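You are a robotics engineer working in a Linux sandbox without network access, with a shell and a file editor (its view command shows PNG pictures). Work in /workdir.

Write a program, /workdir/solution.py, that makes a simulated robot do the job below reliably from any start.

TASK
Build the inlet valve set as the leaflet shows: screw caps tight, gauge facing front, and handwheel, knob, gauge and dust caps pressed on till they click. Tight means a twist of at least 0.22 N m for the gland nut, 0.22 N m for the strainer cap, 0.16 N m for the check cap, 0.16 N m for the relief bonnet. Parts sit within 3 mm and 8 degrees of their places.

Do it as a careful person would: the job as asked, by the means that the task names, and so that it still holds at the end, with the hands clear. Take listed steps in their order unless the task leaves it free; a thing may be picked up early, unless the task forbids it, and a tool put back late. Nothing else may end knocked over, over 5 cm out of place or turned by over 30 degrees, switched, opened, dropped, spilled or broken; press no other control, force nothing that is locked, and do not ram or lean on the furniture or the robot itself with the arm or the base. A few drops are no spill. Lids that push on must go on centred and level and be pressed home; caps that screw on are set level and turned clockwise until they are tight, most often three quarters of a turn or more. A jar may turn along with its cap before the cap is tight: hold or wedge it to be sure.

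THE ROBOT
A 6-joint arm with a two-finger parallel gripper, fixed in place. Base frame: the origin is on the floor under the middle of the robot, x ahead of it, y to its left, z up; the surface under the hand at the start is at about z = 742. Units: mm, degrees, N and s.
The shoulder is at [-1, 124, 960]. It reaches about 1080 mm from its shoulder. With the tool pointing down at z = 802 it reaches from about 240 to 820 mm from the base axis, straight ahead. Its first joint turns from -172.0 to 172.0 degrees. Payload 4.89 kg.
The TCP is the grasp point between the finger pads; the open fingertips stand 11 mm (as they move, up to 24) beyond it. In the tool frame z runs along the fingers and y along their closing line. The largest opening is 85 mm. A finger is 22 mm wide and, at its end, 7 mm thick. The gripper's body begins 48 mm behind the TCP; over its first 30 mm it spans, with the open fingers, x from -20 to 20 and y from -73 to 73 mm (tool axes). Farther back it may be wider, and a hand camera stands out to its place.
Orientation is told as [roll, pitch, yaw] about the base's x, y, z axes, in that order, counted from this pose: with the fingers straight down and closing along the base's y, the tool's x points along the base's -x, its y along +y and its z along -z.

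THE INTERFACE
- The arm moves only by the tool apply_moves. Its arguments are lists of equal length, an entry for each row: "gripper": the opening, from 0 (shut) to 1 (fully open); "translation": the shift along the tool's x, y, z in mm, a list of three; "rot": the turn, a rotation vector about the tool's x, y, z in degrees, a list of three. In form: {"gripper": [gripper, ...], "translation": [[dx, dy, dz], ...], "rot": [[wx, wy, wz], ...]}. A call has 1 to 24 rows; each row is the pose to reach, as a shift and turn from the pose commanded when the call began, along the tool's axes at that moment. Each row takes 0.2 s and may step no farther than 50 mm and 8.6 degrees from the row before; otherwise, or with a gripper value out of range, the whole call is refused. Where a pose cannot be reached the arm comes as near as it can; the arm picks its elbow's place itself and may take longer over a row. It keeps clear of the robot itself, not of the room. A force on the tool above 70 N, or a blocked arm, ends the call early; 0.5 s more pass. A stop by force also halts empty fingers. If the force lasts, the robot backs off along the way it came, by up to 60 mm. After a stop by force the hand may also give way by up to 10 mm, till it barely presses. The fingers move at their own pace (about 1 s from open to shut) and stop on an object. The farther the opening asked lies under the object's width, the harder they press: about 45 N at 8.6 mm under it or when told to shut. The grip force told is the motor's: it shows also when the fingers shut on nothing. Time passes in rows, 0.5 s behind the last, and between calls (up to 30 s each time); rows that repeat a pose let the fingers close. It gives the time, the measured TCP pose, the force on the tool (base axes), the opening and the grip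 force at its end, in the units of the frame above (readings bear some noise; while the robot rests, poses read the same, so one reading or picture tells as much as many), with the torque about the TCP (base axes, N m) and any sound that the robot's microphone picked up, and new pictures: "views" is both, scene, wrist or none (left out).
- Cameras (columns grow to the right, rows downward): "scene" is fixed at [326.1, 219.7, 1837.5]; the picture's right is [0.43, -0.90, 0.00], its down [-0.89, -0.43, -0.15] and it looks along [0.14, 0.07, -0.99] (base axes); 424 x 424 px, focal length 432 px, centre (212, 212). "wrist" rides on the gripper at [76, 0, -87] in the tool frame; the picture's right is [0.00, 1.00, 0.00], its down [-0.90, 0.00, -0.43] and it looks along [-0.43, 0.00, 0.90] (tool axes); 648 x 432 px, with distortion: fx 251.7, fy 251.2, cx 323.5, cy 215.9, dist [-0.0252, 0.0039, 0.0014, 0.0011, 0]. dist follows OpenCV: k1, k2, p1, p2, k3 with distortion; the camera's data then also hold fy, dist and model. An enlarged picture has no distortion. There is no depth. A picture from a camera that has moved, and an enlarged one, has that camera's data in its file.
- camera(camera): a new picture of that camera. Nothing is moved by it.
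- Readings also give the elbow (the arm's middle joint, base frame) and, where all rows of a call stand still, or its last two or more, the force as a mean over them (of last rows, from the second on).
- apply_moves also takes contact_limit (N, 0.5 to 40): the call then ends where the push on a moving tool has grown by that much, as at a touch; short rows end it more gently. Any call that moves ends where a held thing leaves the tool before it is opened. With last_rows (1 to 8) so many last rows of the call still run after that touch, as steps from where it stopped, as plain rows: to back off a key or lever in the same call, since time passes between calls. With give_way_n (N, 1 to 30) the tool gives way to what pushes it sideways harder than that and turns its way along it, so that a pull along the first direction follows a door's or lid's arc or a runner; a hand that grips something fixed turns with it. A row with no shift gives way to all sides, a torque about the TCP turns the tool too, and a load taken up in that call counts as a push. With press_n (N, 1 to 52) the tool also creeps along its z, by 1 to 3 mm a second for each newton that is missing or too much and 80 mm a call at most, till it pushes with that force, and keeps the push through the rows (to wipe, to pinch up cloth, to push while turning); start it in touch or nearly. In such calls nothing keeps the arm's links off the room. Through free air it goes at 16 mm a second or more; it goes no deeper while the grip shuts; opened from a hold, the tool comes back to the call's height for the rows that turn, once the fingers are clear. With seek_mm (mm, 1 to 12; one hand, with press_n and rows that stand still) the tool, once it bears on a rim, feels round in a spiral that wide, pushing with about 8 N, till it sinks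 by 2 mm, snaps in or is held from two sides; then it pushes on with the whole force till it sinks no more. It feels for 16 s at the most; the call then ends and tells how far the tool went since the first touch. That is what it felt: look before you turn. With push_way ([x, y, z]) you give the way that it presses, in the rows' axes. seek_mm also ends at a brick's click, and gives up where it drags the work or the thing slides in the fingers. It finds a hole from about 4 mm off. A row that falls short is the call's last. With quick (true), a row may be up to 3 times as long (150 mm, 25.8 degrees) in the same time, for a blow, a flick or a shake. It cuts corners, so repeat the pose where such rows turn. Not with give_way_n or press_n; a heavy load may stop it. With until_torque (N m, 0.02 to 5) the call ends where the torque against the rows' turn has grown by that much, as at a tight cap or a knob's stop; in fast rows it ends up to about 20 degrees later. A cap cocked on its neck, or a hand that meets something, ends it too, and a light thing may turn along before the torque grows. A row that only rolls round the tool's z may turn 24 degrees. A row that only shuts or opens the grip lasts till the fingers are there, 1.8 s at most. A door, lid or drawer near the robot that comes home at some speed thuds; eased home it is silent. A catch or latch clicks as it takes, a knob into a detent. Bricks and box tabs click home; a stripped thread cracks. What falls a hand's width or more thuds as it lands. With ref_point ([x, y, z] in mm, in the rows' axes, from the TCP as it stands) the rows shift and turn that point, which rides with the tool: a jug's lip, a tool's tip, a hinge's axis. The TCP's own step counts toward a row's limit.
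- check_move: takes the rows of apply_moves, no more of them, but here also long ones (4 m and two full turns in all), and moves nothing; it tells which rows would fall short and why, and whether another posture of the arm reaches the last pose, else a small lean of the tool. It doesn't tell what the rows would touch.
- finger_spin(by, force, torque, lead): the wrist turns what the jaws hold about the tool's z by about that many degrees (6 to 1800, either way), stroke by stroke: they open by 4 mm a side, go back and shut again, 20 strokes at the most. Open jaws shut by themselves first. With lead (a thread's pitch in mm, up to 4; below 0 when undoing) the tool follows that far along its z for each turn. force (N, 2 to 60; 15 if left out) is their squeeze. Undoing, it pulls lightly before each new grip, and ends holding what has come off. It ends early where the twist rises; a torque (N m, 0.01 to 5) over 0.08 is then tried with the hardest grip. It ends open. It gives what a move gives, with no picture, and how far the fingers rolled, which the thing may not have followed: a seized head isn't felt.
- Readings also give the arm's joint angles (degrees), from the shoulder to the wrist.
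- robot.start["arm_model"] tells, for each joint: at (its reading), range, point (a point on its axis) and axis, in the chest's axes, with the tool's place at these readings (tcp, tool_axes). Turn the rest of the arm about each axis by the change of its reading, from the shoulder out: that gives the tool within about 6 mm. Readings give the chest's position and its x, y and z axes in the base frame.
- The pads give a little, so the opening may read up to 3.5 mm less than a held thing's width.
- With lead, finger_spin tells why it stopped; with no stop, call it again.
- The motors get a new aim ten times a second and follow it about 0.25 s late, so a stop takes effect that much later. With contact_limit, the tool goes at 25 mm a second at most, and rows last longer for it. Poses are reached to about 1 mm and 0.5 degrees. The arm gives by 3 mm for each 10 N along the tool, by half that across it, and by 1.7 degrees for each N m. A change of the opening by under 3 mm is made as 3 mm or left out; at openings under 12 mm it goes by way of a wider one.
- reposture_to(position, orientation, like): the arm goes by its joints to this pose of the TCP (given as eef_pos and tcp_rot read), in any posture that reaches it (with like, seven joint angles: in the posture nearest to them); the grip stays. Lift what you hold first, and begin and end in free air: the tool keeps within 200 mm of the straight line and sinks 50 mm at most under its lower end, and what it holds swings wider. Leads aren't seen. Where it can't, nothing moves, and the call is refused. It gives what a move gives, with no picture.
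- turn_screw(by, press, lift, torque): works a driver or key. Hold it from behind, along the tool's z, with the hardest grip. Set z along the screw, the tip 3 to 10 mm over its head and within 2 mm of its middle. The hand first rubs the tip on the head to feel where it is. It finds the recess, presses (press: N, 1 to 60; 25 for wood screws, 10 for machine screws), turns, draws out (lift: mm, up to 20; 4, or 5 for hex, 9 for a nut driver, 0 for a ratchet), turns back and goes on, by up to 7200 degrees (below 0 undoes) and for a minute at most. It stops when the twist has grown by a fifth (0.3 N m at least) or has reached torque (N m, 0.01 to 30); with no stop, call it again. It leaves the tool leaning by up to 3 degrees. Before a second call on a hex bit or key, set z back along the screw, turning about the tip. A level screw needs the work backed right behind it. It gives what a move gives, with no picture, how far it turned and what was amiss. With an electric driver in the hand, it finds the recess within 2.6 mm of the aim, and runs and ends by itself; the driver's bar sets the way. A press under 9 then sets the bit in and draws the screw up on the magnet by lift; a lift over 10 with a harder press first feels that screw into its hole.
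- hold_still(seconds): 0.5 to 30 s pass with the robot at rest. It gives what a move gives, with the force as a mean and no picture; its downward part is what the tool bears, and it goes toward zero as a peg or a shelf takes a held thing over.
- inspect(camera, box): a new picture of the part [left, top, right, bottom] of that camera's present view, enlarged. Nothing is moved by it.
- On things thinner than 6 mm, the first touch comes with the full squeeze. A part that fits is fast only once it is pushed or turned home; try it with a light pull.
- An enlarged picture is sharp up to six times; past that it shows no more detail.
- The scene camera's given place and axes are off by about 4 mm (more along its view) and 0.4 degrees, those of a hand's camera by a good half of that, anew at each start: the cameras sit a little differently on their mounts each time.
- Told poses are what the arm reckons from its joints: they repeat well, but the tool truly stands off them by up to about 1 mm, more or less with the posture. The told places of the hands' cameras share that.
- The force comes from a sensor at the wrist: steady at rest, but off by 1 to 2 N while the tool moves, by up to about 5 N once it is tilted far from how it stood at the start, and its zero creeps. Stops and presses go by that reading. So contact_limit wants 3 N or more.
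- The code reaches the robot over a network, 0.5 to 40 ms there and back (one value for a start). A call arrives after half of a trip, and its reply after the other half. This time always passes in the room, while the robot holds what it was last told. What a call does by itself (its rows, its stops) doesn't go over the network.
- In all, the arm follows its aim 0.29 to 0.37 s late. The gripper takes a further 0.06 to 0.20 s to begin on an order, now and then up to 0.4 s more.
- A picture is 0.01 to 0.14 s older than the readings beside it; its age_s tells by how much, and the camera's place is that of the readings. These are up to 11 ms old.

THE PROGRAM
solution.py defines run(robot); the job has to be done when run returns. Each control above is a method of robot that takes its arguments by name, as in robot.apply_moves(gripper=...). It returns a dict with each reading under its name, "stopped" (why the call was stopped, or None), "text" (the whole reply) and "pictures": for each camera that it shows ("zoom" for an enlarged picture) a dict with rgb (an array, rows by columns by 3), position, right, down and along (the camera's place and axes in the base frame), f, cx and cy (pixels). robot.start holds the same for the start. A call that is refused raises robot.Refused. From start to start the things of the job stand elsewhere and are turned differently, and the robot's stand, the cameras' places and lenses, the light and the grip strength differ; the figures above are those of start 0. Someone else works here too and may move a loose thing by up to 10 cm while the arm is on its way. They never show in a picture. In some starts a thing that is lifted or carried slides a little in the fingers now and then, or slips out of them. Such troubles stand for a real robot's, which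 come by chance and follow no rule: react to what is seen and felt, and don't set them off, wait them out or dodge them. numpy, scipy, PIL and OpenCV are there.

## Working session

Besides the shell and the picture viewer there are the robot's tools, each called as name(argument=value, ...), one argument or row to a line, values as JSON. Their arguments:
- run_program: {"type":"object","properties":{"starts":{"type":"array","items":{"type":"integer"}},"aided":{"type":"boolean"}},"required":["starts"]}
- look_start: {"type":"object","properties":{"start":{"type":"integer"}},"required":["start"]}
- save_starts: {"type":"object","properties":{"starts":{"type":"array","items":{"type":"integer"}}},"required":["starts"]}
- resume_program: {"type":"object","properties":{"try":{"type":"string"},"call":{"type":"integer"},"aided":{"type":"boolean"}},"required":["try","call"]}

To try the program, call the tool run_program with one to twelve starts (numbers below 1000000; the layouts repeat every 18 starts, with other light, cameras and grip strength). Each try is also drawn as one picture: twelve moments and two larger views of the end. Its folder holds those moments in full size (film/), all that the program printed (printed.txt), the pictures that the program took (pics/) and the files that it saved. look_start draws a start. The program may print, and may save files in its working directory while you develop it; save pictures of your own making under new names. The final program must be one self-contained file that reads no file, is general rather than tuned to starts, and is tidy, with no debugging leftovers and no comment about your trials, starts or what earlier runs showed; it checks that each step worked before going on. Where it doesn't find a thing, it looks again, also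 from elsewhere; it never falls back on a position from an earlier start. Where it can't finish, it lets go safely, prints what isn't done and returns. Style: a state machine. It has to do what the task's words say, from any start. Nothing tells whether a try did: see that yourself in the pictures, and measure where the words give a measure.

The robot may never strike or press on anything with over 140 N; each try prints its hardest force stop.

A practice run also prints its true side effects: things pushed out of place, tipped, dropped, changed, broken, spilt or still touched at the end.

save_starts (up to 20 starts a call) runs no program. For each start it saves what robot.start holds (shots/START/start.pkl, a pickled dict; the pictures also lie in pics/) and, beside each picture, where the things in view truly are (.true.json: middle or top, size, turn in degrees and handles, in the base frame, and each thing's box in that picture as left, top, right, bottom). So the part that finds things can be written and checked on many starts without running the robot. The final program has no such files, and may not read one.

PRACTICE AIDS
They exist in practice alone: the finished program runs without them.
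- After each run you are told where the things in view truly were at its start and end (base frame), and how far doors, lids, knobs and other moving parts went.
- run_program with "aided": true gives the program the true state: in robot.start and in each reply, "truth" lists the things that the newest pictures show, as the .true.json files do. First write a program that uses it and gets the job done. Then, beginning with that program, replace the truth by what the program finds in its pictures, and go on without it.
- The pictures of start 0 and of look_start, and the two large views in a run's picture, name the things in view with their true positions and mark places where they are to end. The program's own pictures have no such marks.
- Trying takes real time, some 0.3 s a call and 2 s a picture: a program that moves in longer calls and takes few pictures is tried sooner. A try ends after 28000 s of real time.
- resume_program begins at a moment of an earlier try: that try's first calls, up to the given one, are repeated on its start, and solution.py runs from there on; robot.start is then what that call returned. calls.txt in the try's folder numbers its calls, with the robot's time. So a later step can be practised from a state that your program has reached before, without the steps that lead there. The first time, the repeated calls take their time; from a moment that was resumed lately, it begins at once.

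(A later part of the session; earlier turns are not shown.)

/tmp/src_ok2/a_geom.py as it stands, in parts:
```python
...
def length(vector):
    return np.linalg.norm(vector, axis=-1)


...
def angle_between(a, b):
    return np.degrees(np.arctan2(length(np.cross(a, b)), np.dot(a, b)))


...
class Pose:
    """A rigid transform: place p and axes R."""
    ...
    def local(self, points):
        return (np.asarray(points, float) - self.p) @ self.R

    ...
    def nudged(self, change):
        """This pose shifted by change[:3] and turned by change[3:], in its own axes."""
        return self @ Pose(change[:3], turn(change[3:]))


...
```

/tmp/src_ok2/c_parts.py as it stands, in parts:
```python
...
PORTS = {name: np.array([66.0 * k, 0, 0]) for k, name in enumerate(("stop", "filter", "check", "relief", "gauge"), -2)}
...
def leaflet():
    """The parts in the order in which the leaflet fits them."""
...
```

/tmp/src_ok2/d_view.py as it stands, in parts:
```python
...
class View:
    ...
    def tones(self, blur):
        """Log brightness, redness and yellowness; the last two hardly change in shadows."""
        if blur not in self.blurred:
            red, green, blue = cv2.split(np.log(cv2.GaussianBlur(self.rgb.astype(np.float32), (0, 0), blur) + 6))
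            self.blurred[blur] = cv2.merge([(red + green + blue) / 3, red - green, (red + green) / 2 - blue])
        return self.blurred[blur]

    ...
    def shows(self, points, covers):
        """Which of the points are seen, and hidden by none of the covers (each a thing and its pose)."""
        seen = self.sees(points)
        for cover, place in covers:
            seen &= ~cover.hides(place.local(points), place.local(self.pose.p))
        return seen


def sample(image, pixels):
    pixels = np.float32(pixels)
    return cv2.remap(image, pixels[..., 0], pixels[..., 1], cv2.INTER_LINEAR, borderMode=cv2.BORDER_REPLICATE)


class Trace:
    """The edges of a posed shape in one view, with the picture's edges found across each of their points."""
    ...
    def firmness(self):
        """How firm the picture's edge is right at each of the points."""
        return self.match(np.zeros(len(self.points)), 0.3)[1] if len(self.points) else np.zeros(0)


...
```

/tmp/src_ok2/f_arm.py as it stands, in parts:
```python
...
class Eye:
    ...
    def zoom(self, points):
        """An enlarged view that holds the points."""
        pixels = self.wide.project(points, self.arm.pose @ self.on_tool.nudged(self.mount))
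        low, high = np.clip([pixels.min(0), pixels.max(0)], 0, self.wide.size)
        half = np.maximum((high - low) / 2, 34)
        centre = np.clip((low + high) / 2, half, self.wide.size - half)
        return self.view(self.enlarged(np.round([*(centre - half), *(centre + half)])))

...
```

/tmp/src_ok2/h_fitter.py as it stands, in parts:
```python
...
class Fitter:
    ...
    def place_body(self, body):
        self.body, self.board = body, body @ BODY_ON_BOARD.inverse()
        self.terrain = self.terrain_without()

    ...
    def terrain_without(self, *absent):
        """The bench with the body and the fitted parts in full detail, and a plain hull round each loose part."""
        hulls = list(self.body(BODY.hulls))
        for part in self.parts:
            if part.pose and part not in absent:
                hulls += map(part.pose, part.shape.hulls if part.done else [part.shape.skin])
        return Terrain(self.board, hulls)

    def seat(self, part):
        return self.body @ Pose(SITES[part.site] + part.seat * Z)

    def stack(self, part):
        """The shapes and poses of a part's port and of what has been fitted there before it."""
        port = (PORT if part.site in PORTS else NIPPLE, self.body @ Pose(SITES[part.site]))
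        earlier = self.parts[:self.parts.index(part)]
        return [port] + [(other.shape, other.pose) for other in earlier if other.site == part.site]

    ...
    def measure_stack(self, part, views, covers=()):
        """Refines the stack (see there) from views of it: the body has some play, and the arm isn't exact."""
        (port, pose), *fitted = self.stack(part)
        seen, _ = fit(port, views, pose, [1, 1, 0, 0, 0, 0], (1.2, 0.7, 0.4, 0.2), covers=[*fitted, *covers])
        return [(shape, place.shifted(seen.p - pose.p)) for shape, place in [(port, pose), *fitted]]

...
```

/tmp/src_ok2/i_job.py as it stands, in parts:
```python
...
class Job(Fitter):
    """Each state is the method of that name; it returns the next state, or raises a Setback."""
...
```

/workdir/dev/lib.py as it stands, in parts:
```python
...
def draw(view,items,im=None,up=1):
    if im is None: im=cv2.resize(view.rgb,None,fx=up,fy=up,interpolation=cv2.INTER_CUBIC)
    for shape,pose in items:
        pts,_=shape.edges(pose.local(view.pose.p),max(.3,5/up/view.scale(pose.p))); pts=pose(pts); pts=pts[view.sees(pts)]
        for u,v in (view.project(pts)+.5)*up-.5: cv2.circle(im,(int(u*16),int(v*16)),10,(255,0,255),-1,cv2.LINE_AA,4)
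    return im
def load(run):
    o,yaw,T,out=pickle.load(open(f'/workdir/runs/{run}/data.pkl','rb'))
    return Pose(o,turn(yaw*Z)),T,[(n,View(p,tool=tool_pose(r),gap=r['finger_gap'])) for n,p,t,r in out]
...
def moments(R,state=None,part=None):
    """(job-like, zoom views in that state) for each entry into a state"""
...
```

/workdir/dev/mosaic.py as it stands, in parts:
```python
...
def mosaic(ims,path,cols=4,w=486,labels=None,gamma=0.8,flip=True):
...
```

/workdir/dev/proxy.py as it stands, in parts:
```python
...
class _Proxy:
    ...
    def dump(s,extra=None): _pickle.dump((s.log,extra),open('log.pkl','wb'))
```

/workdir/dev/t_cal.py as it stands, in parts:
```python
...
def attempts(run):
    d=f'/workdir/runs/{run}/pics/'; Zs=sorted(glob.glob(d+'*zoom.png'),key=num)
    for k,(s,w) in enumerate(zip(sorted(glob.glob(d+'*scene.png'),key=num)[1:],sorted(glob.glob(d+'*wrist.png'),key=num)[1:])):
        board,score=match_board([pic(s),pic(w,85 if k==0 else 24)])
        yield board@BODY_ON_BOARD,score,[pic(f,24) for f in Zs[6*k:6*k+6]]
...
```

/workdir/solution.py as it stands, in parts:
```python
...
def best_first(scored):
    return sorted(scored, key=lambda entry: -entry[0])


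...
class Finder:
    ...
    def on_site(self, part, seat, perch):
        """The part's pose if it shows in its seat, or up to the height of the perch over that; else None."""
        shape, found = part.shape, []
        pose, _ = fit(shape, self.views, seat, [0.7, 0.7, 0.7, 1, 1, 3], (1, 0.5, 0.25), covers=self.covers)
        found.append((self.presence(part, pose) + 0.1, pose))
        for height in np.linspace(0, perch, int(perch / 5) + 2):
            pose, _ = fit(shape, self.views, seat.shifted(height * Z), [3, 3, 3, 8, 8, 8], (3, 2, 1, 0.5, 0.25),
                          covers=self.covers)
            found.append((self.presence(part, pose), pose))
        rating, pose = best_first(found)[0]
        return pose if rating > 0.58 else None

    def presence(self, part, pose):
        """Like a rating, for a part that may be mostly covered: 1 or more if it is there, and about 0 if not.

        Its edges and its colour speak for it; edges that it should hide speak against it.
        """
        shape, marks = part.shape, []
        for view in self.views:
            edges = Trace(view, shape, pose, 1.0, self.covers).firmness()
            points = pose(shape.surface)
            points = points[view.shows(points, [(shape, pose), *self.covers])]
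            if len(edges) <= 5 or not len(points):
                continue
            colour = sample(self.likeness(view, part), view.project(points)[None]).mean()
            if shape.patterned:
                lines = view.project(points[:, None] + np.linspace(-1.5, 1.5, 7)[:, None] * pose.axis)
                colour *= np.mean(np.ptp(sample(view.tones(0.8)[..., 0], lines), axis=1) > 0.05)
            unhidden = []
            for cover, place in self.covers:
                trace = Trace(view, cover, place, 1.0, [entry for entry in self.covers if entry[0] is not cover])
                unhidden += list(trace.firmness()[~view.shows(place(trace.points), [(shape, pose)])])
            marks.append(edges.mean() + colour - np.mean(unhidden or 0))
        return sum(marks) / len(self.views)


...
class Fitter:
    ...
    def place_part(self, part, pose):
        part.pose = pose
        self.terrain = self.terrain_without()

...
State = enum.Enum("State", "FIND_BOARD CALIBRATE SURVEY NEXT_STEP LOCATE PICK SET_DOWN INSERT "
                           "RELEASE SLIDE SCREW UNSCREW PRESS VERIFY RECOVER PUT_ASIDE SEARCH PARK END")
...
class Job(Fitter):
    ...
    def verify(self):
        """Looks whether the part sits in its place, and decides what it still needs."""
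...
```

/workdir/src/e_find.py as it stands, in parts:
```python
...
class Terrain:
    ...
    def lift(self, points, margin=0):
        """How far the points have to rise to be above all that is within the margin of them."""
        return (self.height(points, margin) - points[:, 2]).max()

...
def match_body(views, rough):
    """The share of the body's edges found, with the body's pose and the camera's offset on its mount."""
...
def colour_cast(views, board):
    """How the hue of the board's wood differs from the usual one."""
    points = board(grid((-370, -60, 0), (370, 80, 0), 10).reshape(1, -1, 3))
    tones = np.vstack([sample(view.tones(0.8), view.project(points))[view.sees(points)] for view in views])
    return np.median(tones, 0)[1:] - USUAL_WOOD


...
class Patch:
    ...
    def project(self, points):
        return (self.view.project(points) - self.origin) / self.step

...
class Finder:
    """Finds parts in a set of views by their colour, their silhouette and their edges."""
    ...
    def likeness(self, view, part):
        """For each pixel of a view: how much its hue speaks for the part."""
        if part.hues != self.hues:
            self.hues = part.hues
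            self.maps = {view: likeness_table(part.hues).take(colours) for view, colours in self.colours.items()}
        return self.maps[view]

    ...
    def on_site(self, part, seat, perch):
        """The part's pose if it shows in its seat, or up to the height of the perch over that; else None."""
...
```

```bash
cd /workdir && cat dev/t_cal.py; cat > dev/t_1828.py <<'E'
from dev.t_cal import *
run='031_start1828'
rough,score,V=list(attempts(run))[-1]
s,body,m=match_body(V,rough); print(s,body.p,m)
E
./py dev/t_1828.py; ls runs/031_start1828/pics | grep png | sed -n 3,45p | tr '\n' ' '; ls runs/031_start1828/pics | grep png | tail -32 | tr '\n' ' '
```

```text
from dev.lib import *
num=lambda x:int(x.split('/')[-1].split('_')[0])
def pic(f,gap=None):
    p=json.load(open(f[:-3]+'json')); p['rgb']=cv2.imread(f)[...,::-1].copy(); v=View(p)
    if gap is not None:
        on=Pose([76,0,-87],Rotation.from_matrix(np.column_stack([[0,1,0],[-.9,0,-.43],[-.43,0,.9]])).as_matrix()); v.tool=v.told@on.inverse(); v.gap=gap
    return v
def attempts(run):
    d=f'/workdir/runs/{run}/pics/'; Zs=sorted(glob.glob(d+'*zoom.png'),key=num)
    for k,(s,w) in enumerate(zip(sorted(glob.glob(d+'*scene.png'),key=num)[1:],sorted(glob.glob(d+'*wrist.png'),key=num)[1:])):
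        board,score=match_board([pic(s),pic(w,85 if k==0 else 24)])
        yield board@BODY_ON_BOARD,score,[pic(f,24) for f in Zs[6*k:6*k+6]]
if __name__=='__main__':
    ims=[]
    for rough,score,V in attempts(sys.argv[1]):
        t=time.time(); share,body,mount=match_body(V,rough)
        print('%.2f'%score,'rough',rough.p,'share %.3f'%share,body.p,'d',rough.local(body.p),'%.1f'%wrap(heading(body.R[:,0])-heading(rough.R[:,0])),mount,'%.0fs'%(time.time()-t))
        for v in V: v.pose=v.told.nudged(mount)
        ims+=[draw(v,[(BODY,body)]) for v in V]
    mosaic(ims,'/tmp/v/y.png',6,260)
0.4776248694538532 [703.92 373.29 752.96] [-0.1   1.3  -1.16 -0.2   0.17  0.09]
001_scene.png 002_wrist.png 005_zoom.png 007_zoom.png 010_zoom.png 012_zoom.png 015_zoom.png 017_zoom.png 027_zoom.png 028_zoom.png 029_zoom.png 030_zoom.png 031_zoom.png 032_zoom.png 034_zoom.png 035_zoom.png 036_zoom.png 037_zoom.png 038_zoom.png 039_zoom.png 042_zoom.png 043_zoom.png 044_zoom.png 045_zoom.png 046_zoom.png 047_zoom.png 049_zoom.png 050_zoom.png 051_zoom.png 052_zoom.png 053_zoom.png 054_zoom.png 058_zoom.png 059_zoom.png 060_zoom.png 061_zoom.png 062_zoom.png 063_zoom.png 066_zoom.png 068_zoom.png 070_zoom.png 078_zoom.png 079_zoom.png 630_zoom.png 632_zoom.png 634_zoom.png 636_zoom.png 638_zoom.png 648_zoom.png 649_zoom.png 664_zoom.png 666_zoom.png 668_zoom.png 670_zoom.png 672_zoom.png 674_zoom.png 676_zoom.png 682_zoom.png 683_zoom.png 702_zoom.png 704_zoom.png 706_zoom.png 709_zoom.png 711_zoom.png 720_zoom.png 721_zoom.png 734_zoom.png 736_zoom.png 738_zoom.png 740_zoom.png 742_zoom.png 749_zoom.png 750_zoom.png 761_zoom.png 763_zoom.png 
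```

```bash
cd /workdir && mkdir -p /tmp/v && cat > dev/t_1828.py <<'E'
from dev.t_cal import *
import os
run='031_start1828'; d=f'/workdir/runs/{run}/pics/'
if not os.path.exists('/tmp/c1828.pkl'):
    rough,score,V=list(attempts(run))[-1]
    s,body,m=match_body(V,rough); pickle.dump((body.p,body.R,m),open('/tmp/c1828.pkl','wb'))
p,R,m=pickle.load(open('/tmp/c1828.pkl','rb'))
def get(n,gap):
    v=pic(d+'%03d_zoom.png'%n,gap); v.pose=v.told.nudged(m); return v
j=Job.__new__(Job); j.parts=leaflet(); j.place_body(Pose(p,R))
j.cast=colour_cast([get(n,0) for n in (27,28,29,30,31,32,34,35,36,37,38,39,42,43,44,45,46,47)],j.board); print('cast',j.cast)
part=j.parts[6]; op=Finder.presence
def np_(s,p,q):
    o=op(s,p,q); print('  presence %.2f'%o,j.seat(part).local(q.p),'tilt %.1f'%angle_between(q.axis,Z)); return o
Finder.presence=np_
ims=[]
for ns in((303,305),(668,670)):
    V=[get(n,23) for n in ns]; seat=j.seat(part); T=j.terrain_without(part); stack=j.measure_stack(part,V,[(part.shape,seat)]); seat=Pose([*stack[0][1].p[:2],seat.p[2]],seat.R)
    q=Finder(V,T,j.cast,stack).on_site(part,seat,max(T.lift(seat(part.shape.bulk)),0))
    print(ns,'->',q and seat.local(q.p)); ims+=[draw(v,[(part.shape,q)] if q else []) for v in V]
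mosaic(ims,'/tmp/v/y.png',4,440)
E
./py dev/t_1828.py
```

```text
cast [ 0.   -0.01]
  presence -0.15 [ 0.32 -0.24 -1.03] tilt 0.4
  presence 0.77 [ 0.06 -0.14 -6.53] tilt 2.1
  presence 0.77 [ 0.06 -0.14 -6.53] tilt 2.1
(303, 305) -> [ 0.15 -0.01 -6.53]
  presence -0.14 [ 0.59  0.23 -1.2 ] tilt 0.4
  presence 0.81 [ 0.31  0.43 -6.72] tilt 1.8
  presence 0.81 [ 0.31  0.43 -6.72] tilt 1.8
(668, 670) -> [ 0.07  0.07 -6.72]
```

View /tmp/v/y.png

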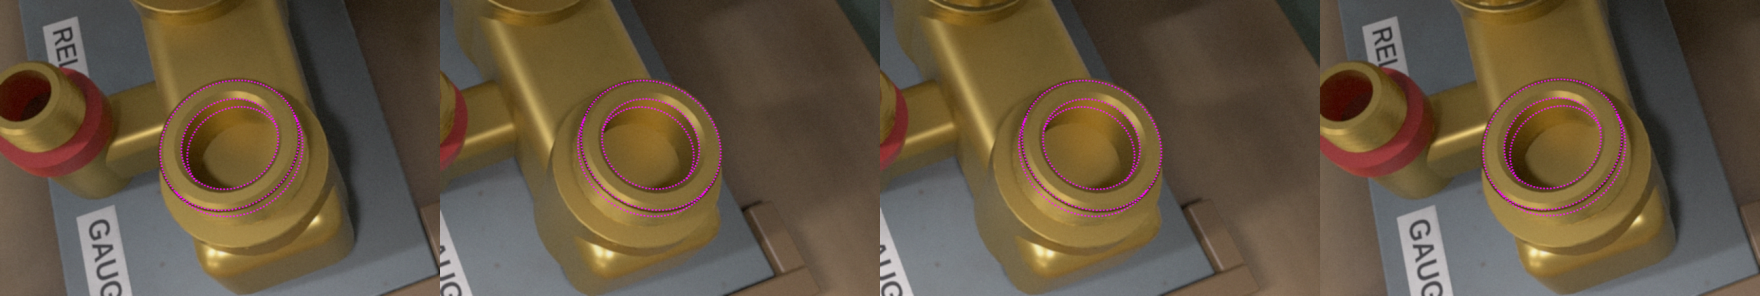

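```bash
cd /workdir && cat > dev/t_ver3.py <<'E'
"""All candidates of on_site with their components, for parts that are there (1) and not there (0)."""
from dev.lib import *
import os
from multiprocessing import Pool
cv2.setNumThreads(1)
def comps(F,part,pose):
    shape,marks=part.shape,[]
    for view in F.views:
        edges=Trace(view,shape,pose,1.0,F.covers).firmness(); points=pose(shape.surface)
        points=points[view.shows(points,[(shape,pose),*F.covers])]
        if len(edges)<=5 or not len(points): marks.append((0,0,0)); continue
        colour=sample(F.likeness(view,part),view.project(points)[None]).mean()
        if shape.patterned:
            lines=view.project(points[:,None]+np.linspace(-1.5,1.5,7)[:,None]*pose.axis)
            colour*=np.mean(np.ptp(sample(view.tones(0.8)[...,0],lines),axis=1)>0.05)
        un=[]
        for cover,place in F.covers:
            t=Trace(view,cover,place,1.0,[e for e in F.covers if e[0] is not cover])
            un+=list(t.firmness()[~view.shows(place(t.points),[(shape,pose)])])
        marks.append((edges.mean(),colour,np.mean(un or 0)))
    return np.mean(marks,0)
got=[]
def fake(F,p,q):
    c=comps(F,p,q); got.append((q,c)); return c[0]+c[1]-c[2]
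def check(j,part,V):
    seat=j.seat(part); T=j.terrain_without(part); stack=j.measure_stack(part,V,[(part.shape,seat)]); seat=Pose([*stack[0][1].p[:2],seat.p[2]],seat.R)
    got.clear(); old=Finder.presence; Finder.presence=fake
    Finder(V,T,j.cast,stack).on_site(part,seat,max(T.lift(seat(part.shape.bulk)),0)); Finder.presence=old
    return np.array([[*c,length((q.p-seat.p)[:2]),q.p[2]-seat.p[2],angle_between(q.axis,Z)] for q,c in got])
def one(run):
    f=f'/tmp/ver_{run}.pkl'
    if os.path.exists(f): return
    out=[]; R=Run(run)
    for j in moments(R,'VERIFY'):
        if len(j.ns)!=2 or j.part.setbacks: continue
        later=[p for p in j.parts[j.parts.index(j.part)+1:] if p.site==j.part.site]
        j.part.pose=j.seat(j.part); V=j.get()
        for part,pos in [(j.part,1)]+[(p,0) for p in later[:1]]:
            j.part.done=not pos
            out.append((run,j.ns,part.name,pos,check(j,part,V)))
    pickle.dump(out,open(f,'wb')); print(run,len(out),flush=True)
if __name__=='__main__':
    Pool(2,maxtasksperchild=1).map(one,sorted(os.path.basename(d) for a in sys.argv[1:] for d in glob.glob('/workdir/runs/'+a+'*')),1)
E
cat > dev/t_ver4.py <<'E'
from dev.lib import *
o=[e for f in glob.glob(sys.argv[1] if sys.argv[1:] else '/tmp/ver_*.pkl') for e in pickle.load(open(f,'rb'))]
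def best(A,low):
    r=A[:,0]+A[:,1]-A[:,2]; r[0]+=.1; r[A[:,4]<low]=-9; k=r.argmax(); return [r[k],*A[k]]
for p in leaflet():
    s='%-16s'%p.name
    for pos in(1,0):
        E=[e[4] for e in o if e[2]==p.name and e[3]==pos]
        if not E: continue
        A=np.array([best(e,-99) for e in E]); B=np.array([best(e,-2) for e in E])
        rng=lambda c:'%4.0f..%-3.0f'%(100*c.min(),100*c.max())
        s+=' | %s n%-3d old%s new%s e%s c%s u%s z %.1f..%.1f'%('-+'[pos],len(E),rng(A[:,0]),rng(B[:,0]),rng(B[:,1]),rng(B[:,2]),rng(B[:,3]),A[:,5].min(),A[:,5].max())
    print(s)
E
time ./py dev/t_ver3.py 021 022 025 && ./py dev/t_ver4.py
```

```text
021_start108 45
021_start109 49
021_start111 44
021_start114 48
021_start115 49
021_start117 49
021_start118 47
021_start124 41
022_start200 49
022_start202 49
022_start203 49
022_start206 49
022_start209 49
022_start210 45
022_start212 43
022_start211 49multiprocessing.pool.RemoteTraceback: 
"""
Traceback (most recent call last):
  File "/workdir/dev/t_ver3.py", line 33, in one
    out=[]; R=Run(run)
              ~~~^^^^^
  File "/workdir/dev/lib.py", line 43, in __init__
    s.d=f'/workdir/runs/{name}'; s.log,s.notes=pickle.load(open(s.d+'/log.pkl','rb')); s.by={l[0]:l for l in s.log}
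                                                           ~~~~^^^^^^^^^^^^^^^^^^^^^
FileNotFoundError: [Errno 2] No such file or directory: '/workdir/runs/025_start1008/log.pkl'
"""

The above exception was the direct cause of the following exception:

Traceback (most recent call last):
  File "/workdir/dev/t_ver3.py", line 43, in <module>
    Pool(2,maxtasksperchild=1).map(one,sorted(os.path.basename(d) for a in sys.argv[1:] for d in glob.glob('/workdir/runs/'+a+'*')),1)
    ~~~~~~~~~~~~~~~~~~~~~~~~~~~~~~^^^^^^^^^^^^^^^^^^^^^^^^^^^^^^^^^^^^^^^^^^^^^^^^^^^^^^^^^^^^^^^^^^^^^^^^^^^^^^^^^^^^^^^^^^^^^^^^^^^^
FileNotFoundError: [Errno 2] No such file or directory: '/workdir/runs/025_start1008/log.pkl'

real	5m18.244s
user	9m20.355s
sys	0m2.739s
```

```bash
cd /workdir && ./py dev/t_ver4.py; cat dev/hook_v.py; cat dev/hook_drop.py
```

```text
seat bush        | + n28  old 112..145 new 112..145 e  61..75  c  60..86  u  12..26  z -0.5..0.4
strainer basket  | + n32  old 106..123 new 106..123 e  71..89  c  52..68  u  34..44  z -0.4..0.5
check poppet     | + n30  old 159..171 new 159..171 e  58..75  c  92..96  u   4..9   z -0.4..0.4
relief piston    | + n32  old 158..176 new 158..176 e  74..86  c  97..99  u  13..33  z -0.4..0.7
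tap spindle      | + n30  old 105..126 new 105..126 e  64..79  c  55..57  u  12..36  z -0.6..0.6 | - n28  old -14..24  new -14..24  e  32..42  c  14..17  u  42..72  z -0.3..0.2
filter seal      | + n32  old 110..154 new 110..154 e  74..85  c  57..84  u  19..39  z -0.7..1.1 | - n32  old  -6..94  new  -9..10  e  64..73  c   0..0   u  68..87  z -6.0..-0.4
gauge seal       | + n32  old 146..163 new 146..163 e  79..87  c  77..84  u  12..26  z -0.9..-0.1
check spring     | + n32  old  88..98  new  88..98  e  34..50  c  86..93  u  38..53  z -0.3..0.5 | - n30  old   1..40  new   1..40  e  21..30  c  40..54  u  37..66  z -1.7..1.0
relief spring    | + n14  old  85..116 new  85..116 e  63..78  c  48..69  u  30..46  z -0.3..0.7 | - n32  old -41..-6  new -41..-6  e  23..38  c   9..13  u  54..87  z -0.5..-0.1
spring collar    | + n30  old 106..117 new 106..117 e  68..79  c  52..60  u  23..33  z -0.7..0.7 | - n14  old  22..45  new  18..41  e  33..44  c  36..43  u  52..71  z -5.9..-0.1
gland nut        | + n15  old 113..131 new 113..131 e  71..83  c  51..54  u   8..24  z -0.4..0.9 | - n30  old   9..28  new   9..28  e  33..54  c  39..40  u  63..84  z -0.9..-0.2
strainer cap     | + n16  old 132..154 new 132..154 e  71..82  c  78..82  u  11..38  z -0.1..0.6 | - n32  old  -9..12  new  -9..12  e  29..42  c  20..28  u  58..79  z -0.7..-0.0
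check cap        | + n14  old 155..166 new 155..166 e  61..75  c  88..91  u   6..11  z -0.0..1.1 | - n32  old   4..28  new   4..28  e  28..45  c  32..41  u  57..71  z -0.8..0.2
relief bonnet    | + n15  old 108..123 new 108..123 e  54..68  c  56..59  u  11..22  z 0.0..0.7 | - n30  old  12..32  new  12..32  e  31..40  c  45..48  u  59..79  z -0.8..-0.1
handwheel        | + n16  old 155..183 new 155..183 e  80..86  c  94..96  u   7..31  z 0.2..1.0 | - n15  old -51..-31 new -55..-31 e   9..27  c   0..0   u  56..77  z -3.4..0.0
test knob        | + n16  old 156..173 new 156..173 e  79..88  c  94..97  u  19..37  z -0.4..0.4 | - n15  old -32..-14 new -32..-14 e  15..27  c   0..0   u  43..60  z -0.1..0.1
pressure gauge   | + n16  old 140..148 new 140..148 e  66..77  c  81..88  u  19..28  z -0.7..0.2 | - n32  old -17..4   new -17..4   e  19..40  c  15..19  u  49..70  z -0.4..13.0
blue dust cap    | + n16  old 145..166 new 145..166 e  58..72  c  94..98  u   8..31  z -1.3..-0.1
red dust cap     | + n16  old 153..166 new 153..166 e  64..72  c  95..97  u  10..24  z -1.3..-0.4

_S={}
def _HOOK(job,st):
    if _S: return
    _S[0]=1; arm=job.arm; new=Pose([715.1796188136022, 403.39165453526175, 758.0994747861604],[[0.5991131030013351, 0.800664405236121, 0.0], [-0.800664405236121, 0.5991131030013352, 0.0], [0.0, 0.0, 1.0]]).shifted(3.2*Z); T=new@job.body.inverse()
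    arm.rest(.5); arm.aim=arm.pose; job.eye.mount=np.array([-1.2681344269767647, 1.3277656397077882, 6.685008196228649, -0.11385694563076952, -0.08358376605111877, -0.19644205198499756])
    job.eye.mount=job.eye.mount+[*(3.2*Z@arm.pose.R@job.eye.on_tool.R),0,0,0]
    for p in job.parts: p.pose=p.pose and T@p.pose
    job.destination=T@job.destination; job.place_body(new); job.robot.frame=new
import os as _os
_S={}
def _HOOK(job,st):
    arm=job.arm; part=job.part
    if not _S:
        k=int(abs(job.robot.start['pictures']['scene']['position'][0])*10+abs(job.robot.start['eef_pos'][1])*10); rng=np.random.default_rng(k+1)
        _S['todo']={job.parts[i].name:rng.choice(['site','lane','near','front']) for i in rng.choice(19,4,replace=False)}; log('EXP',_S)
        _S['un']=k%2==0
        old=job.carry_to_body
        def carry(goal):
            mode=_S['todo'].pop(job.part.name,None)
            if not mode: return old(goal)
            old(goal.shifted(-{'site':0,'near':25,'lane':85,'front':50}[mode]*job.board.R[:,1]))
            o=arm.opening; arm.grip(arm.gap+8); arm.grip(o); raise Slip('EXP dropped at '+mode)
        job.carry_to_body=carry
    if st is State.NEXT_STEP and part.name=='check cap' and _S['un']: _S['un']=False; return State.UNSCREW
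    if st is State.RECOVER and part.setbacks>4: print('EXP GIVE UP',part.name); raise _Halt
```

```bash
cd /workdir && cp solution.py dev/solution_3b5c.py && ./py - <<'E'
from dev.edit import *
sub('e_find',
'''        rating, pose = best_first(found)[0]
        return pose if rating > 0.58 else None
''','''        # Nothing can lie below its seat; a fit that ends there has caught the port's own rims.
        return next((pose for rating, pose in best_first(found) if rating > 0.58 and pose.p[2] > seat.p[2] - 2.5), None)
''',
'''        Its edges and its colour speak for it; edges that it should hide speak against it.
''','''        Its colour speaks for it and so, if that shows, do its edges; edges that it should hide speak against it.
''',
'''            marks.append(edges.mean() + colour - np.mean(unhidden or 0))
''','''            marks.append(colour + min(edges.mean(), 2 * colour) - np.mean(unhidden or 0))
''')
E
cat > dev/hook_neg.py <<'E'
_S={'neg':set(),'pos':set(),'rows':[]}
def _probe(job,part,variant,there):
    keep=(part.pose,part.done,part.setbacks,job.checked,job.last_seen,job.attempts); got=[]; old=Finder.presence
    def spy(F,p,q):
        o=old(F,p,q); got.append((o+.1*(not got),q.p[2]-job.seat(p).p[2])); return o
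    Finder.presence=spy; part.setbacks=variant; part.done=False; n=job.robot.n
    try: out=Job.verify(job).name
    except Setback as e: out=str(e)
    Finder.presence=old
    pose,part.done,part.setbacks,job.checked,job.last_seen,job.attempts=keep; job.place_part(part,pose)
    _S['rows'].append((part.name,variant,there,out,got,n)); _pickle.dump(_S['rows'],open('probes.pkl','wb'))
    if out!=('NEXT_STEP' if there else 'SEARCH'): print('EXP WRONG',part.name,variant,there,out,np.round(got,2).tolist())
def _HOOK(job,st):
    part=job.part
    if st is State.LOCATE and part.name not in _S['neg']:
        _S['neg'].add(part.name)
        for v in (1,2)+(0,)*(len(job.stack(part))==1): _probe(job,part,v,False)
    if st is State.NEXT_STEP and part.done and part.name not in _S['pos']:
        _S['pos'].add(part.name); _probe(job,part,1+(job.parts.index(part)+int(job.body.p[0]))%2,True)
E
./build hook=dev/hook_neg.py && echo ok
```

```text
ok
```

```bash
cd /workdir && cat > dev/t_inner.py <<'E'
"""The stack in each port, in the picture taken just before its cap (or the gauge) went on."""
from dev.t_cal import *
import re
def shots(run,site_xy):
    fs={num(f):f for f in glob.glob(f'/workdir/runs/{run}/pics/*zoom.png')}; out=[[] for _ in range(5)]
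    for n in sorted(fs):
        if n-1 in fs and n-2 not in fs and n+1 not in fs:
            v=pic(fs[n]); d=length((v.project(site_xy)-v.size/2)/v.size)
            if d.min()<.3: out[d.argmin()].append((n,v))
    return out
ims=[];L=[]
for run in sys.argv[1:]:
    rough=next(attempts(run))[0]; S=shots(run,rough(np.array(list(PORTS.values()))+66*Z))
    for k,back in enumerate((2,1,1,2,1)):
        n,v=S[k][-back]; h,w=v.rgb.shape[:2]; ims.append(v.rgb[:,(w-h)//2:(w+h)//2] if w>h else v.rgb); L.append(f'{run[-4:]} #{n}')
mosaic(ims,'/tmp/v/y.png',10,176,L,gamma=.7)
E
./py dev/t_inner.py $(cd runs; ls -d 029* 030* 031*)
```

```text
(no output)
```

View /tmp/v/y.png

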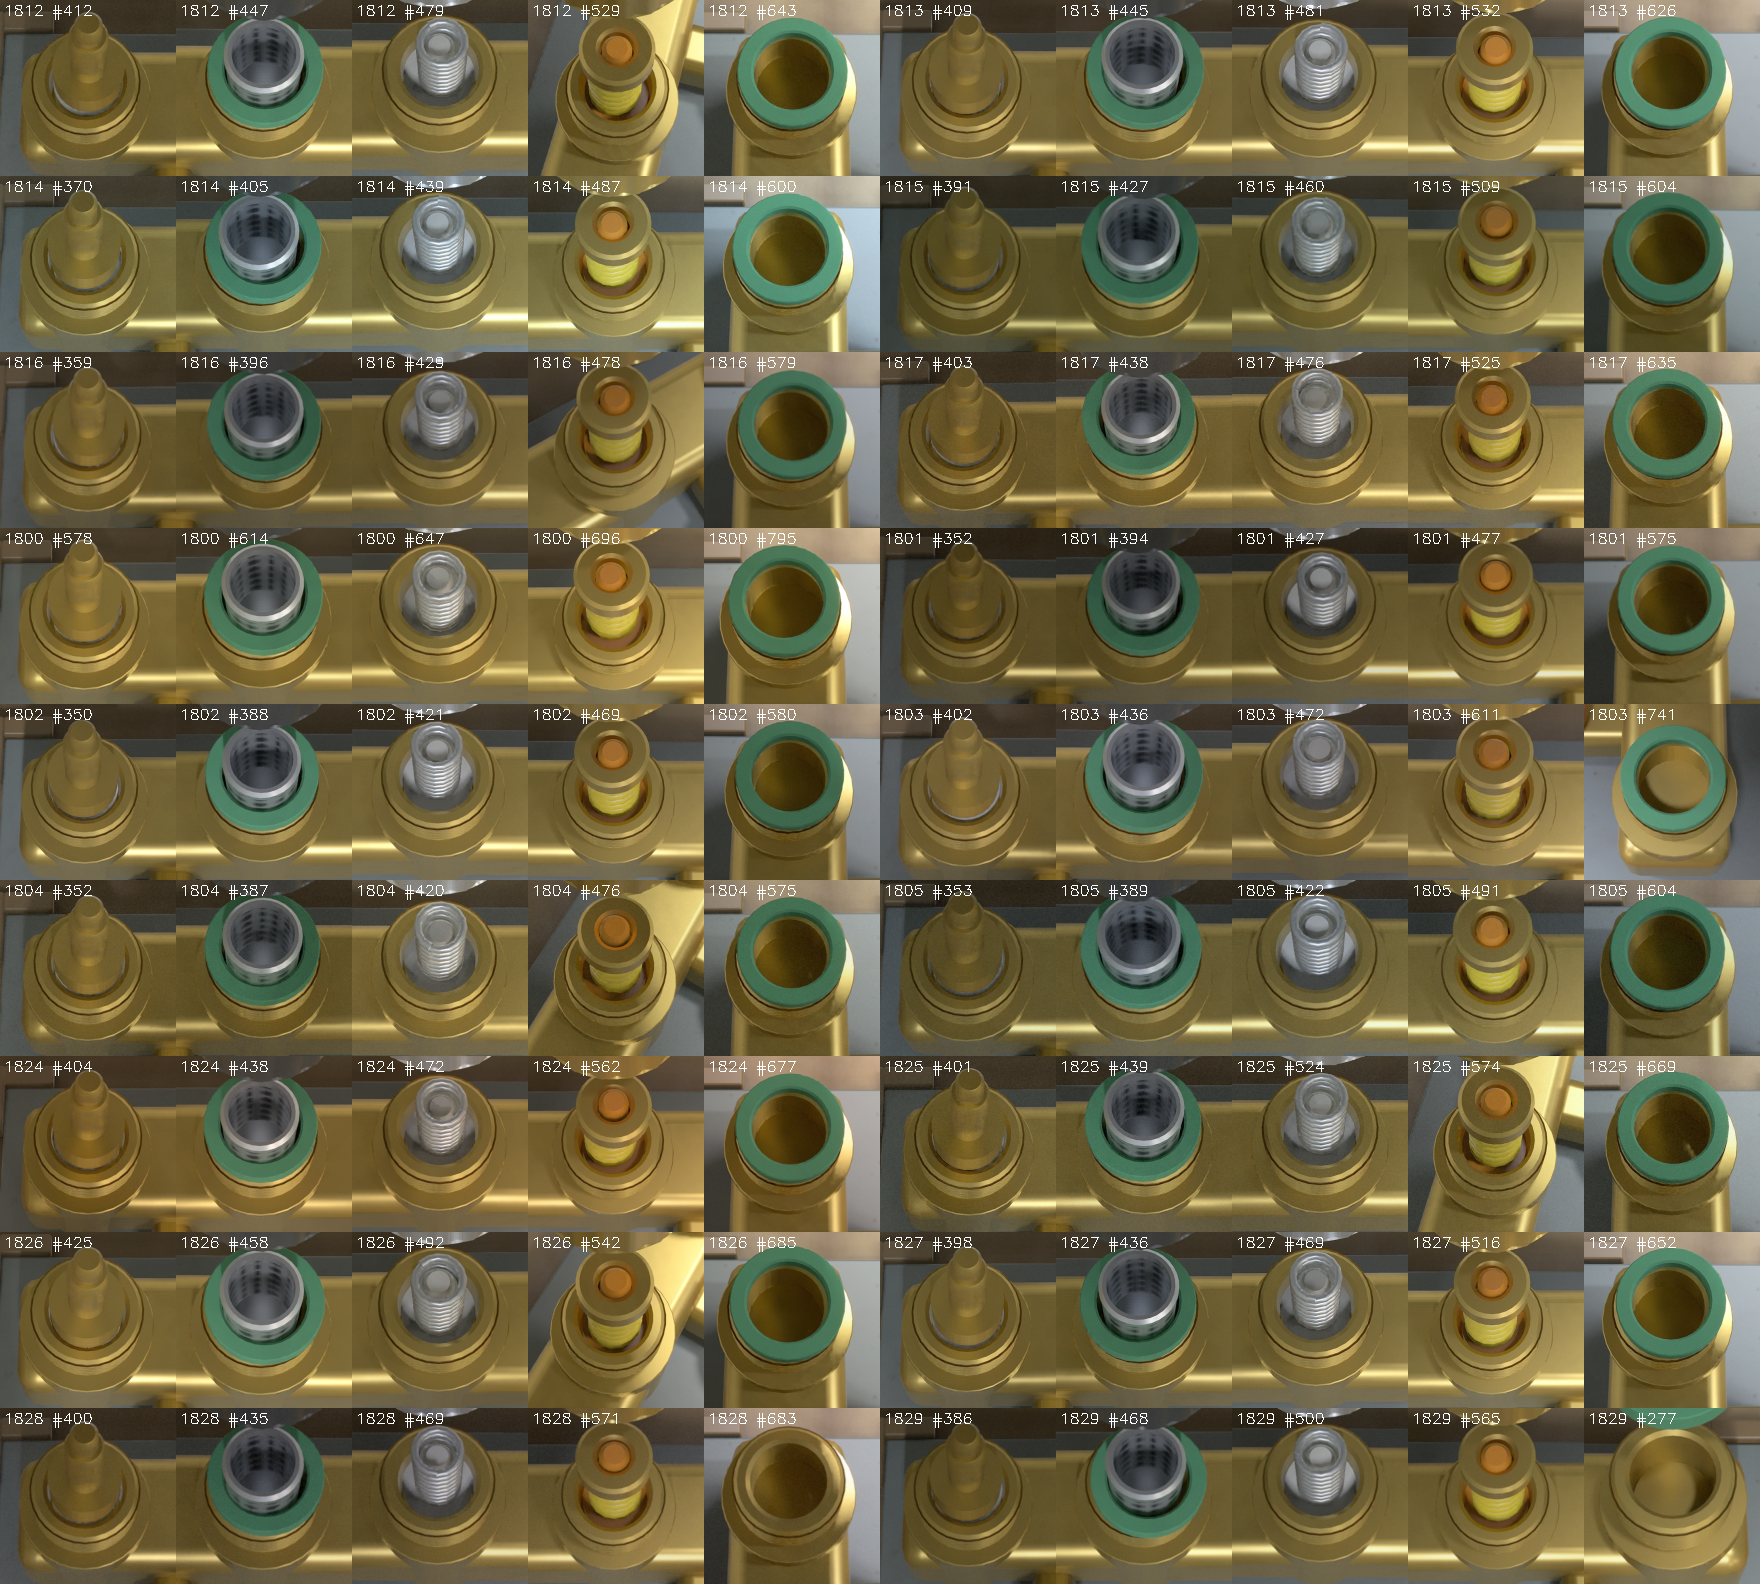

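run_program(
  starts=[2000,2003,2006,2009,2012],
)

```text
start 2000: the program ran to its end; ended at 1918 s after 946 calls; force stops 0; side effects: none; picture: runs/032_start2000/film.png
truly, at the start (base frame, mm): seat bush middle [341.0, 452.0, 753.0], turned -120.0 degrees; tap spindle middle [339.0, 234.0, 771.0], turned -71.0 degrees; strainer basket middle [666.0, 202.0, 774.0], turned -161.0 degrees; fibre seal middle [452.0, 159.0, 769.0], turned -77.0 degrees; fibre seal middle [496.0, -36.0, 769.0], turned -77.0 degrees; check poppet middle [506.0, 341.0, 774.0], turned 92.0 degrees; check spring middle [475.0, 283.0, 771.0], turned -16.0 degrees; relief piston middle [458.0, -108.0, 783.0], turned -52.0 degrees; relief spring middle [432.0, -163.0, 762.0], turned 33.0 degrees; spring collar middle [665.0, -106.0, 770.0], turned -77.0 degrees; gland nut middle [389.0, 131.0, 771.0], turned -46.0 degrees; tap handwheel middle [545.0, 431.0, 764.0], turned -77.0 degrees; strainer cap middle [560.0, 363.0, 776.0], turned -77.0 degrees; check cap middle [474.0, 62.0, 776.0], turned -77.0 degrees; relief bonnet middle [515.0, -94.0, 775.0], turned 163.0 degrees; test knob middle [549.0, -275.0, 765.0], turned -77.0 degrees
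truly, at the end (base frame, mm): fibre seal middle [655.0, -33.0, 826.0], turned -17.0 degrees; gland nut middle [597.0, 224.0, 823.0], turned -27.0 degrees; tap handwheel middle [597.0, 225.0, 864.0], turned -77.0 degrees; strainer cap middle [612.0, 160.0, 827.0], turned -81.0 degrees; check cap middle [626.0, 96.0, 828.0], turned -72.0 degrees; relief bonnet middle [640.0, 31.0, 841.0], turned 34.0 degrees; test knob middle [640.0, 31.0, 872.0], turned -78.0 degrees; pressure gauge middle [655.0, -33.0, 853.0], turned -77.0 degrees; dust cap middle [560.0, 182.0, 808.0], turned -143.0 degrees; dust cap middle [603.0, -11.0, 808.0], turned -80.0 degrees; valve body middle [614.0, 93.0, 790.0], turned -77.0 degrees; valve kit board middle [567.0, 82.0, 760.0], turned -77.0 degrees; valve set leaflet middle [903.0, 30.0, 878.0], turned -80.0 degrees
tap spindle, INSERT: the part slipped out of the fingers
gland nut, PICK: the part has moved
The valve set is built.

start 2003: the program ran to its end; ended at 1826 s after 892 calls; force stops 0; side effects: none; picture: runs/032_start2003/film.png
truly, at the start (base frame, mm): seat bush middle [420.0, 267.0, 764.0], turned 145.0 degrees; tap spindle middle [216.0, 397.0, 770.0], turned 1.0 degrees; strainer basket middle [386.0, 441.0, 773.0], turned 166.0 degrees; fibre seal middle [381.0, 384.0, 768.0], turned -38.0 degrees; fibre seal middle [539.0, 262.0, 768.0], turned -38.0 degrees; check poppet middle [415.0, 355.0, 773.0], turned 151.0 degrees; check spring middle [418.0, 413.0, 770.0], turned -42.0 degrees; relief piston middle [655.0, 92.0, 782.0], turned 126.0 degrees; relief spring middle [503.0, 236.0, 773.0], turned -64.0 degrees; spring collar middle [714.0, 316.0, 769.0], turned -38.0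 degrees; gland nut middle [102.0, 492.0, 764.0], turned 143.0 degrees; tap handwheel middle [279.0, 653.0, 763.0], turned -38.0 degrees; strainer cap middle [335.0, 610.0, 775.0], turned -38.0 degrees; check cap middle [460.0, 323.0, 775.0], turned -38.0 degrees; relief bonnet middle [759.0, 192.0, 774.0], turned -35.0 degrees; test knob middle [725.0, 93.0, 764.0], turned -2.0 degrees
truly, at the end (base frame, mm): fibre seal middle [659.0, 364.0, 825.0], turned -37.0 degrees; gland nut middle [451.0, 527.0, 822.0], turned 162.0 degrees; tap handwheel middle [451.0, 527.0, 863.0], turned -38.0 degrees; strainer cap middle [504.0, 486.0, 826.0], turned -43.0 degrees; check cap middle [556.0, 446.0, 827.0], turned -33.0 degrees; relief bonnet middle [608.0, 405.0, 840.0], turned -132.0 degrees; test knob middle [608.0, 405.0, 871.0], turned -6.0 degrees; pressure gauge middle [660.0, 365.0, 852.0], turned -38.0 degrees; dust cap middle [449.0, 470.0, 807.0], turned -23.0 degrees; dust cap middle [606.0, 349.0, 807.0], turned -38.0 degrees; valve body middle [548.0, 436.0, 789.0], turned -38.0 degrees; valve kit board middle [518.0, 398.0, 759.0], turned -38.0 degrees; valve set leaflet middle [699.0, 680.0, 877.0], turned -39.0 degrees
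The valve set is built.

start 2006: the program ran to its end; ended at 1825 s after 864 calls; force stops 0; side effects: none; picture: runs/032_start2006/film.png
truly, at the start (base frame, mm): seat bush middle [261.0, 430.0, 754.0], turned -3.0 degrees; tap spindle middle [226.0, 664.0, 742.0], turned 176.0 degrees; strainer basket middle [622.0, 398.0, 763.0], turned -77.0 degrees; fibre seal middle [354.0, 341.0, 757.0], turned -53.0 degrees; fibre seal middle [475.0, 182.0, 757.0], turned -53.0 degrees; check poppet middle [129.0, 547.0, 751.0], turned 86.0 degrees; check spring middle [429.0, 331.0, 760.0], turned 93.0 degrees; relief piston middle [425.0, 110.0, 760.0], turned -45.0 degrees; relief spring middle [625.0, 53.0, 762.0], turned -146.0 degrees; spring collar middle [658.0, 190.0, 759.0], turned -53.0 degrees; gland nut middle [179.0, 506.0, 760.0], turned 171.0 degrees; tap handwheel middle [324.0, 627.0, 753.0], turned -53.0 degrees; strainer cap middle [376.0, 552.0, 764.0], turned 8.0 degrees; check cap middle [414.0, 262.0, 765.0], turned -53.0 degrees; relief bonnet middle [388.0, 169.0, 759.0], turned -143.0 degrees; test knob middle [624.0, -12.0, 754.0], turned -53.0 degrees
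truly, at the end (base frame, mm): fibre seal middle [618.0, 251.0, 814.0], turned -53.0 degrees; gland nut middle [458.0, 461.0, 812.0], turned 166.0 degrees; tap handwheel middle [458.0, 461.0, 853.0], turned -53.0 degrees; strainer cap middle [498.0, 409.0, 816.0], turned 1.0 degrees; check cap middle [538.0, 356.0, 817.0], turned -46.0 degrees; relief bonnet middle [578.0, 304.0, 829.0], turned 99.0 degrees; test knob middle [578.0, 304.0, 860.0], turned -53.0 degrees; pressure gauge middle [618.0, 251.0, 842.0], turned -53.0 degrees; dust cap middle [441.0, 407.0, 797.0], turned -172.0 degrees; dust cap middle [561.0, 250.0, 797.0], turned -52.0 degrees; valve body middle [528.0, 349.0, 779.0], turned -53.0 degrees; valve kit board middle [490.0, 319.0, 749.0], turned -53.0 degrees; valve set leaflet middle [807.0, 452.0, 867.0], turned -55.0 degrees
The valve set is built.

start 2009: the program ran to its end; ended at 1861 s after 901 calls; force stops 0; side effects: none; picture: runs/032_start2009/film.png
truly, at the start (base frame, mm): seat bush middle [363.0, 256.0, 738.0], turned -43.0 degrees; tap spindle middle [96.0, 476.0, 768.0], turned 138.0 degrees; strainer basket middle [357.0, 444.0, 759.0], turned 9.0 degrees; fibre seal middle [354.0, 365.0, 753.0], turned -36.0 degrees; fibre seal middle [516.0, 249.0, 753.0], turned -36.0 degrees; check poppet middle [271.0, 550.0, 759.0], turned -140.0 degrees; check spring middle [511.0, 517.0, 756.0], turned 153.0 degrees; relief piston middle [775.0, 20.0, 738.0], turned -122.0 degrees; relief spring middle [472.0, 254.0, 758.0], turned -85.0 degrees; spring collar middle [689.0, 309.0, 755.0], turned -36.0 degrees; gland nut middle [157.0, 448.0, 756.0], turned -124.0 degrees; tap handwheel middle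 [242.0, 630.0, 749.0], turned -36.0 degrees; strainer cap middle [299.0, 589.0, 760.0], turned -36.0 degrees; check cap middle [435.0, 307.0, 761.0], turned -36.0 degrees; relief bonnet middle [735.0, 261.0, 759.0], turned -59.0 degrees; test knob middle [717.0, 119.0, 750.0], turned -72.0 degrees
truly, at the end (base frame, mm): fibre seal middle [632.0, 356.0, 811.0], turned -6.0 degrees; gland nut middle [418.0, 511.0, 808.0], turned -134.0 degrees; tap handwheel middle [418.0, 511.0, 849.0], turned -36.0 degrees; strainer cap middle [472.0, 472.0, 812.0], turned -40.0 degrees; check cap middle [525.0, 433.0, 813.0], turned -30.0 degrees; relief bonnet middle [579.0, 395.0, 825.0], turned 94.0 degrees; test knob middle [579.0, 395.0, 857.0], turned -68.0 degrees; pressure gauge middle [633.0, 356.0, 838.0], turned -36.0 degrees; dust cap middle [418.0, 454.0, 793.0], turned -5.0 degrees; dust cap middle [579.0, 338.0, 793.0], turned 83.0 degrees; valve body middle [518.0, 424.0, 775.0], turned -36.0 degrees; valve kit board middle [490.0, 384.0, 745.0], turned -36.0 degrees; valve set leaflet middle [717.0, 632.0, 863.0], turned -37.0 degrees
The valve set is built.

start 2012: the program ran to its end; ended at 1874 s after 937 calls; force stops 0; side effects: none; picture: runs/032_start2012/film.png
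truly, at the start (base frame, mm): seat bush middle [276.0, 475.0, 745.0], turned 165.0 degrees; tap spindle middle [482.0, 481.0, 775.0], turned -84.0 degrees; strainer basket middle [637.0, 311.0, 766.0], turned -36.0 degrees; fibre seal middle [535.0, 341.0, 761.0], turned -49.0 degrees; fibre seal middle [666.0, 190.0, 761.0], turned -49.0 degrees; check poppet middle [445.0, 457.0, 766.0], turned 99.0 degrees; check spring middle [821.0, 360.0, 763.0], turned 72.0 degrees; relief piston middle [609.0, 75.0, 745.0], turned -50.0 degrees; relief spring middle [633.0, 154.0, 766.0], turned 127.0 degrees; spring collar middle [848.0, 210.0, 762.0], turned -49.0 degrees; gland nut middle [496.0, 283.0, 764.0], turned -102.0 degrees; tap handwheel middle [486.0, 624.0, 756.0], turned -49.0 degrees; strainer cap middle [532.0, 571.0, 768.0], turned -49.0 degrees; check cap middle [600.0, 266.0, 769.0], turned -49.0 degrees; relief bonnet middle [731.0, -17.0, 762.0], turned -19.0 degrees; test knob middle [828.0, 6.0, 757.0], turned -49.0 degrees
truly, at the end (base frame, mm): fibre seal middle [804.0, 269.0, 818.0], turned -49.0 degrees; gland nut middle [631.0, 468.0, 815.0], turned -117.0 degrees; tap handwheel middle [630.0, 468.0, 856.0], turned -49.0 degrees; strainer cap middle [674.0, 418.0, 820.0], turned -51.0 degrees; check cap middle [718.0, 368.0, 821.0], turned -39.0 degrees; relief bonnet middle [761.0, 319.0, 833.0], turned -51.0 degrees; test knob middle [761.0, 319.0, 864.0], turned -49.0 degrees; pressure gauge middle [805.0, 269.0, 845.0], turned -49.0 degrees; dust cap middle [618.0, 412.0, 800.0], turned -34.0 degrees; dust cap middle [749.0, 264.0, 800.0], turned 90.0 degrees; valve body middle [709.0, 360.0, 782.0], turned -49.0 degrees; valve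 kit board middle [672.0, 328.0, 752.0], turned -49.0 degrees; valve set leaflet middle [990.0, 429.0, 870.0], turned -54.0 degrees
red dust cap, PICK: the part has moved
The valve set is built.
```

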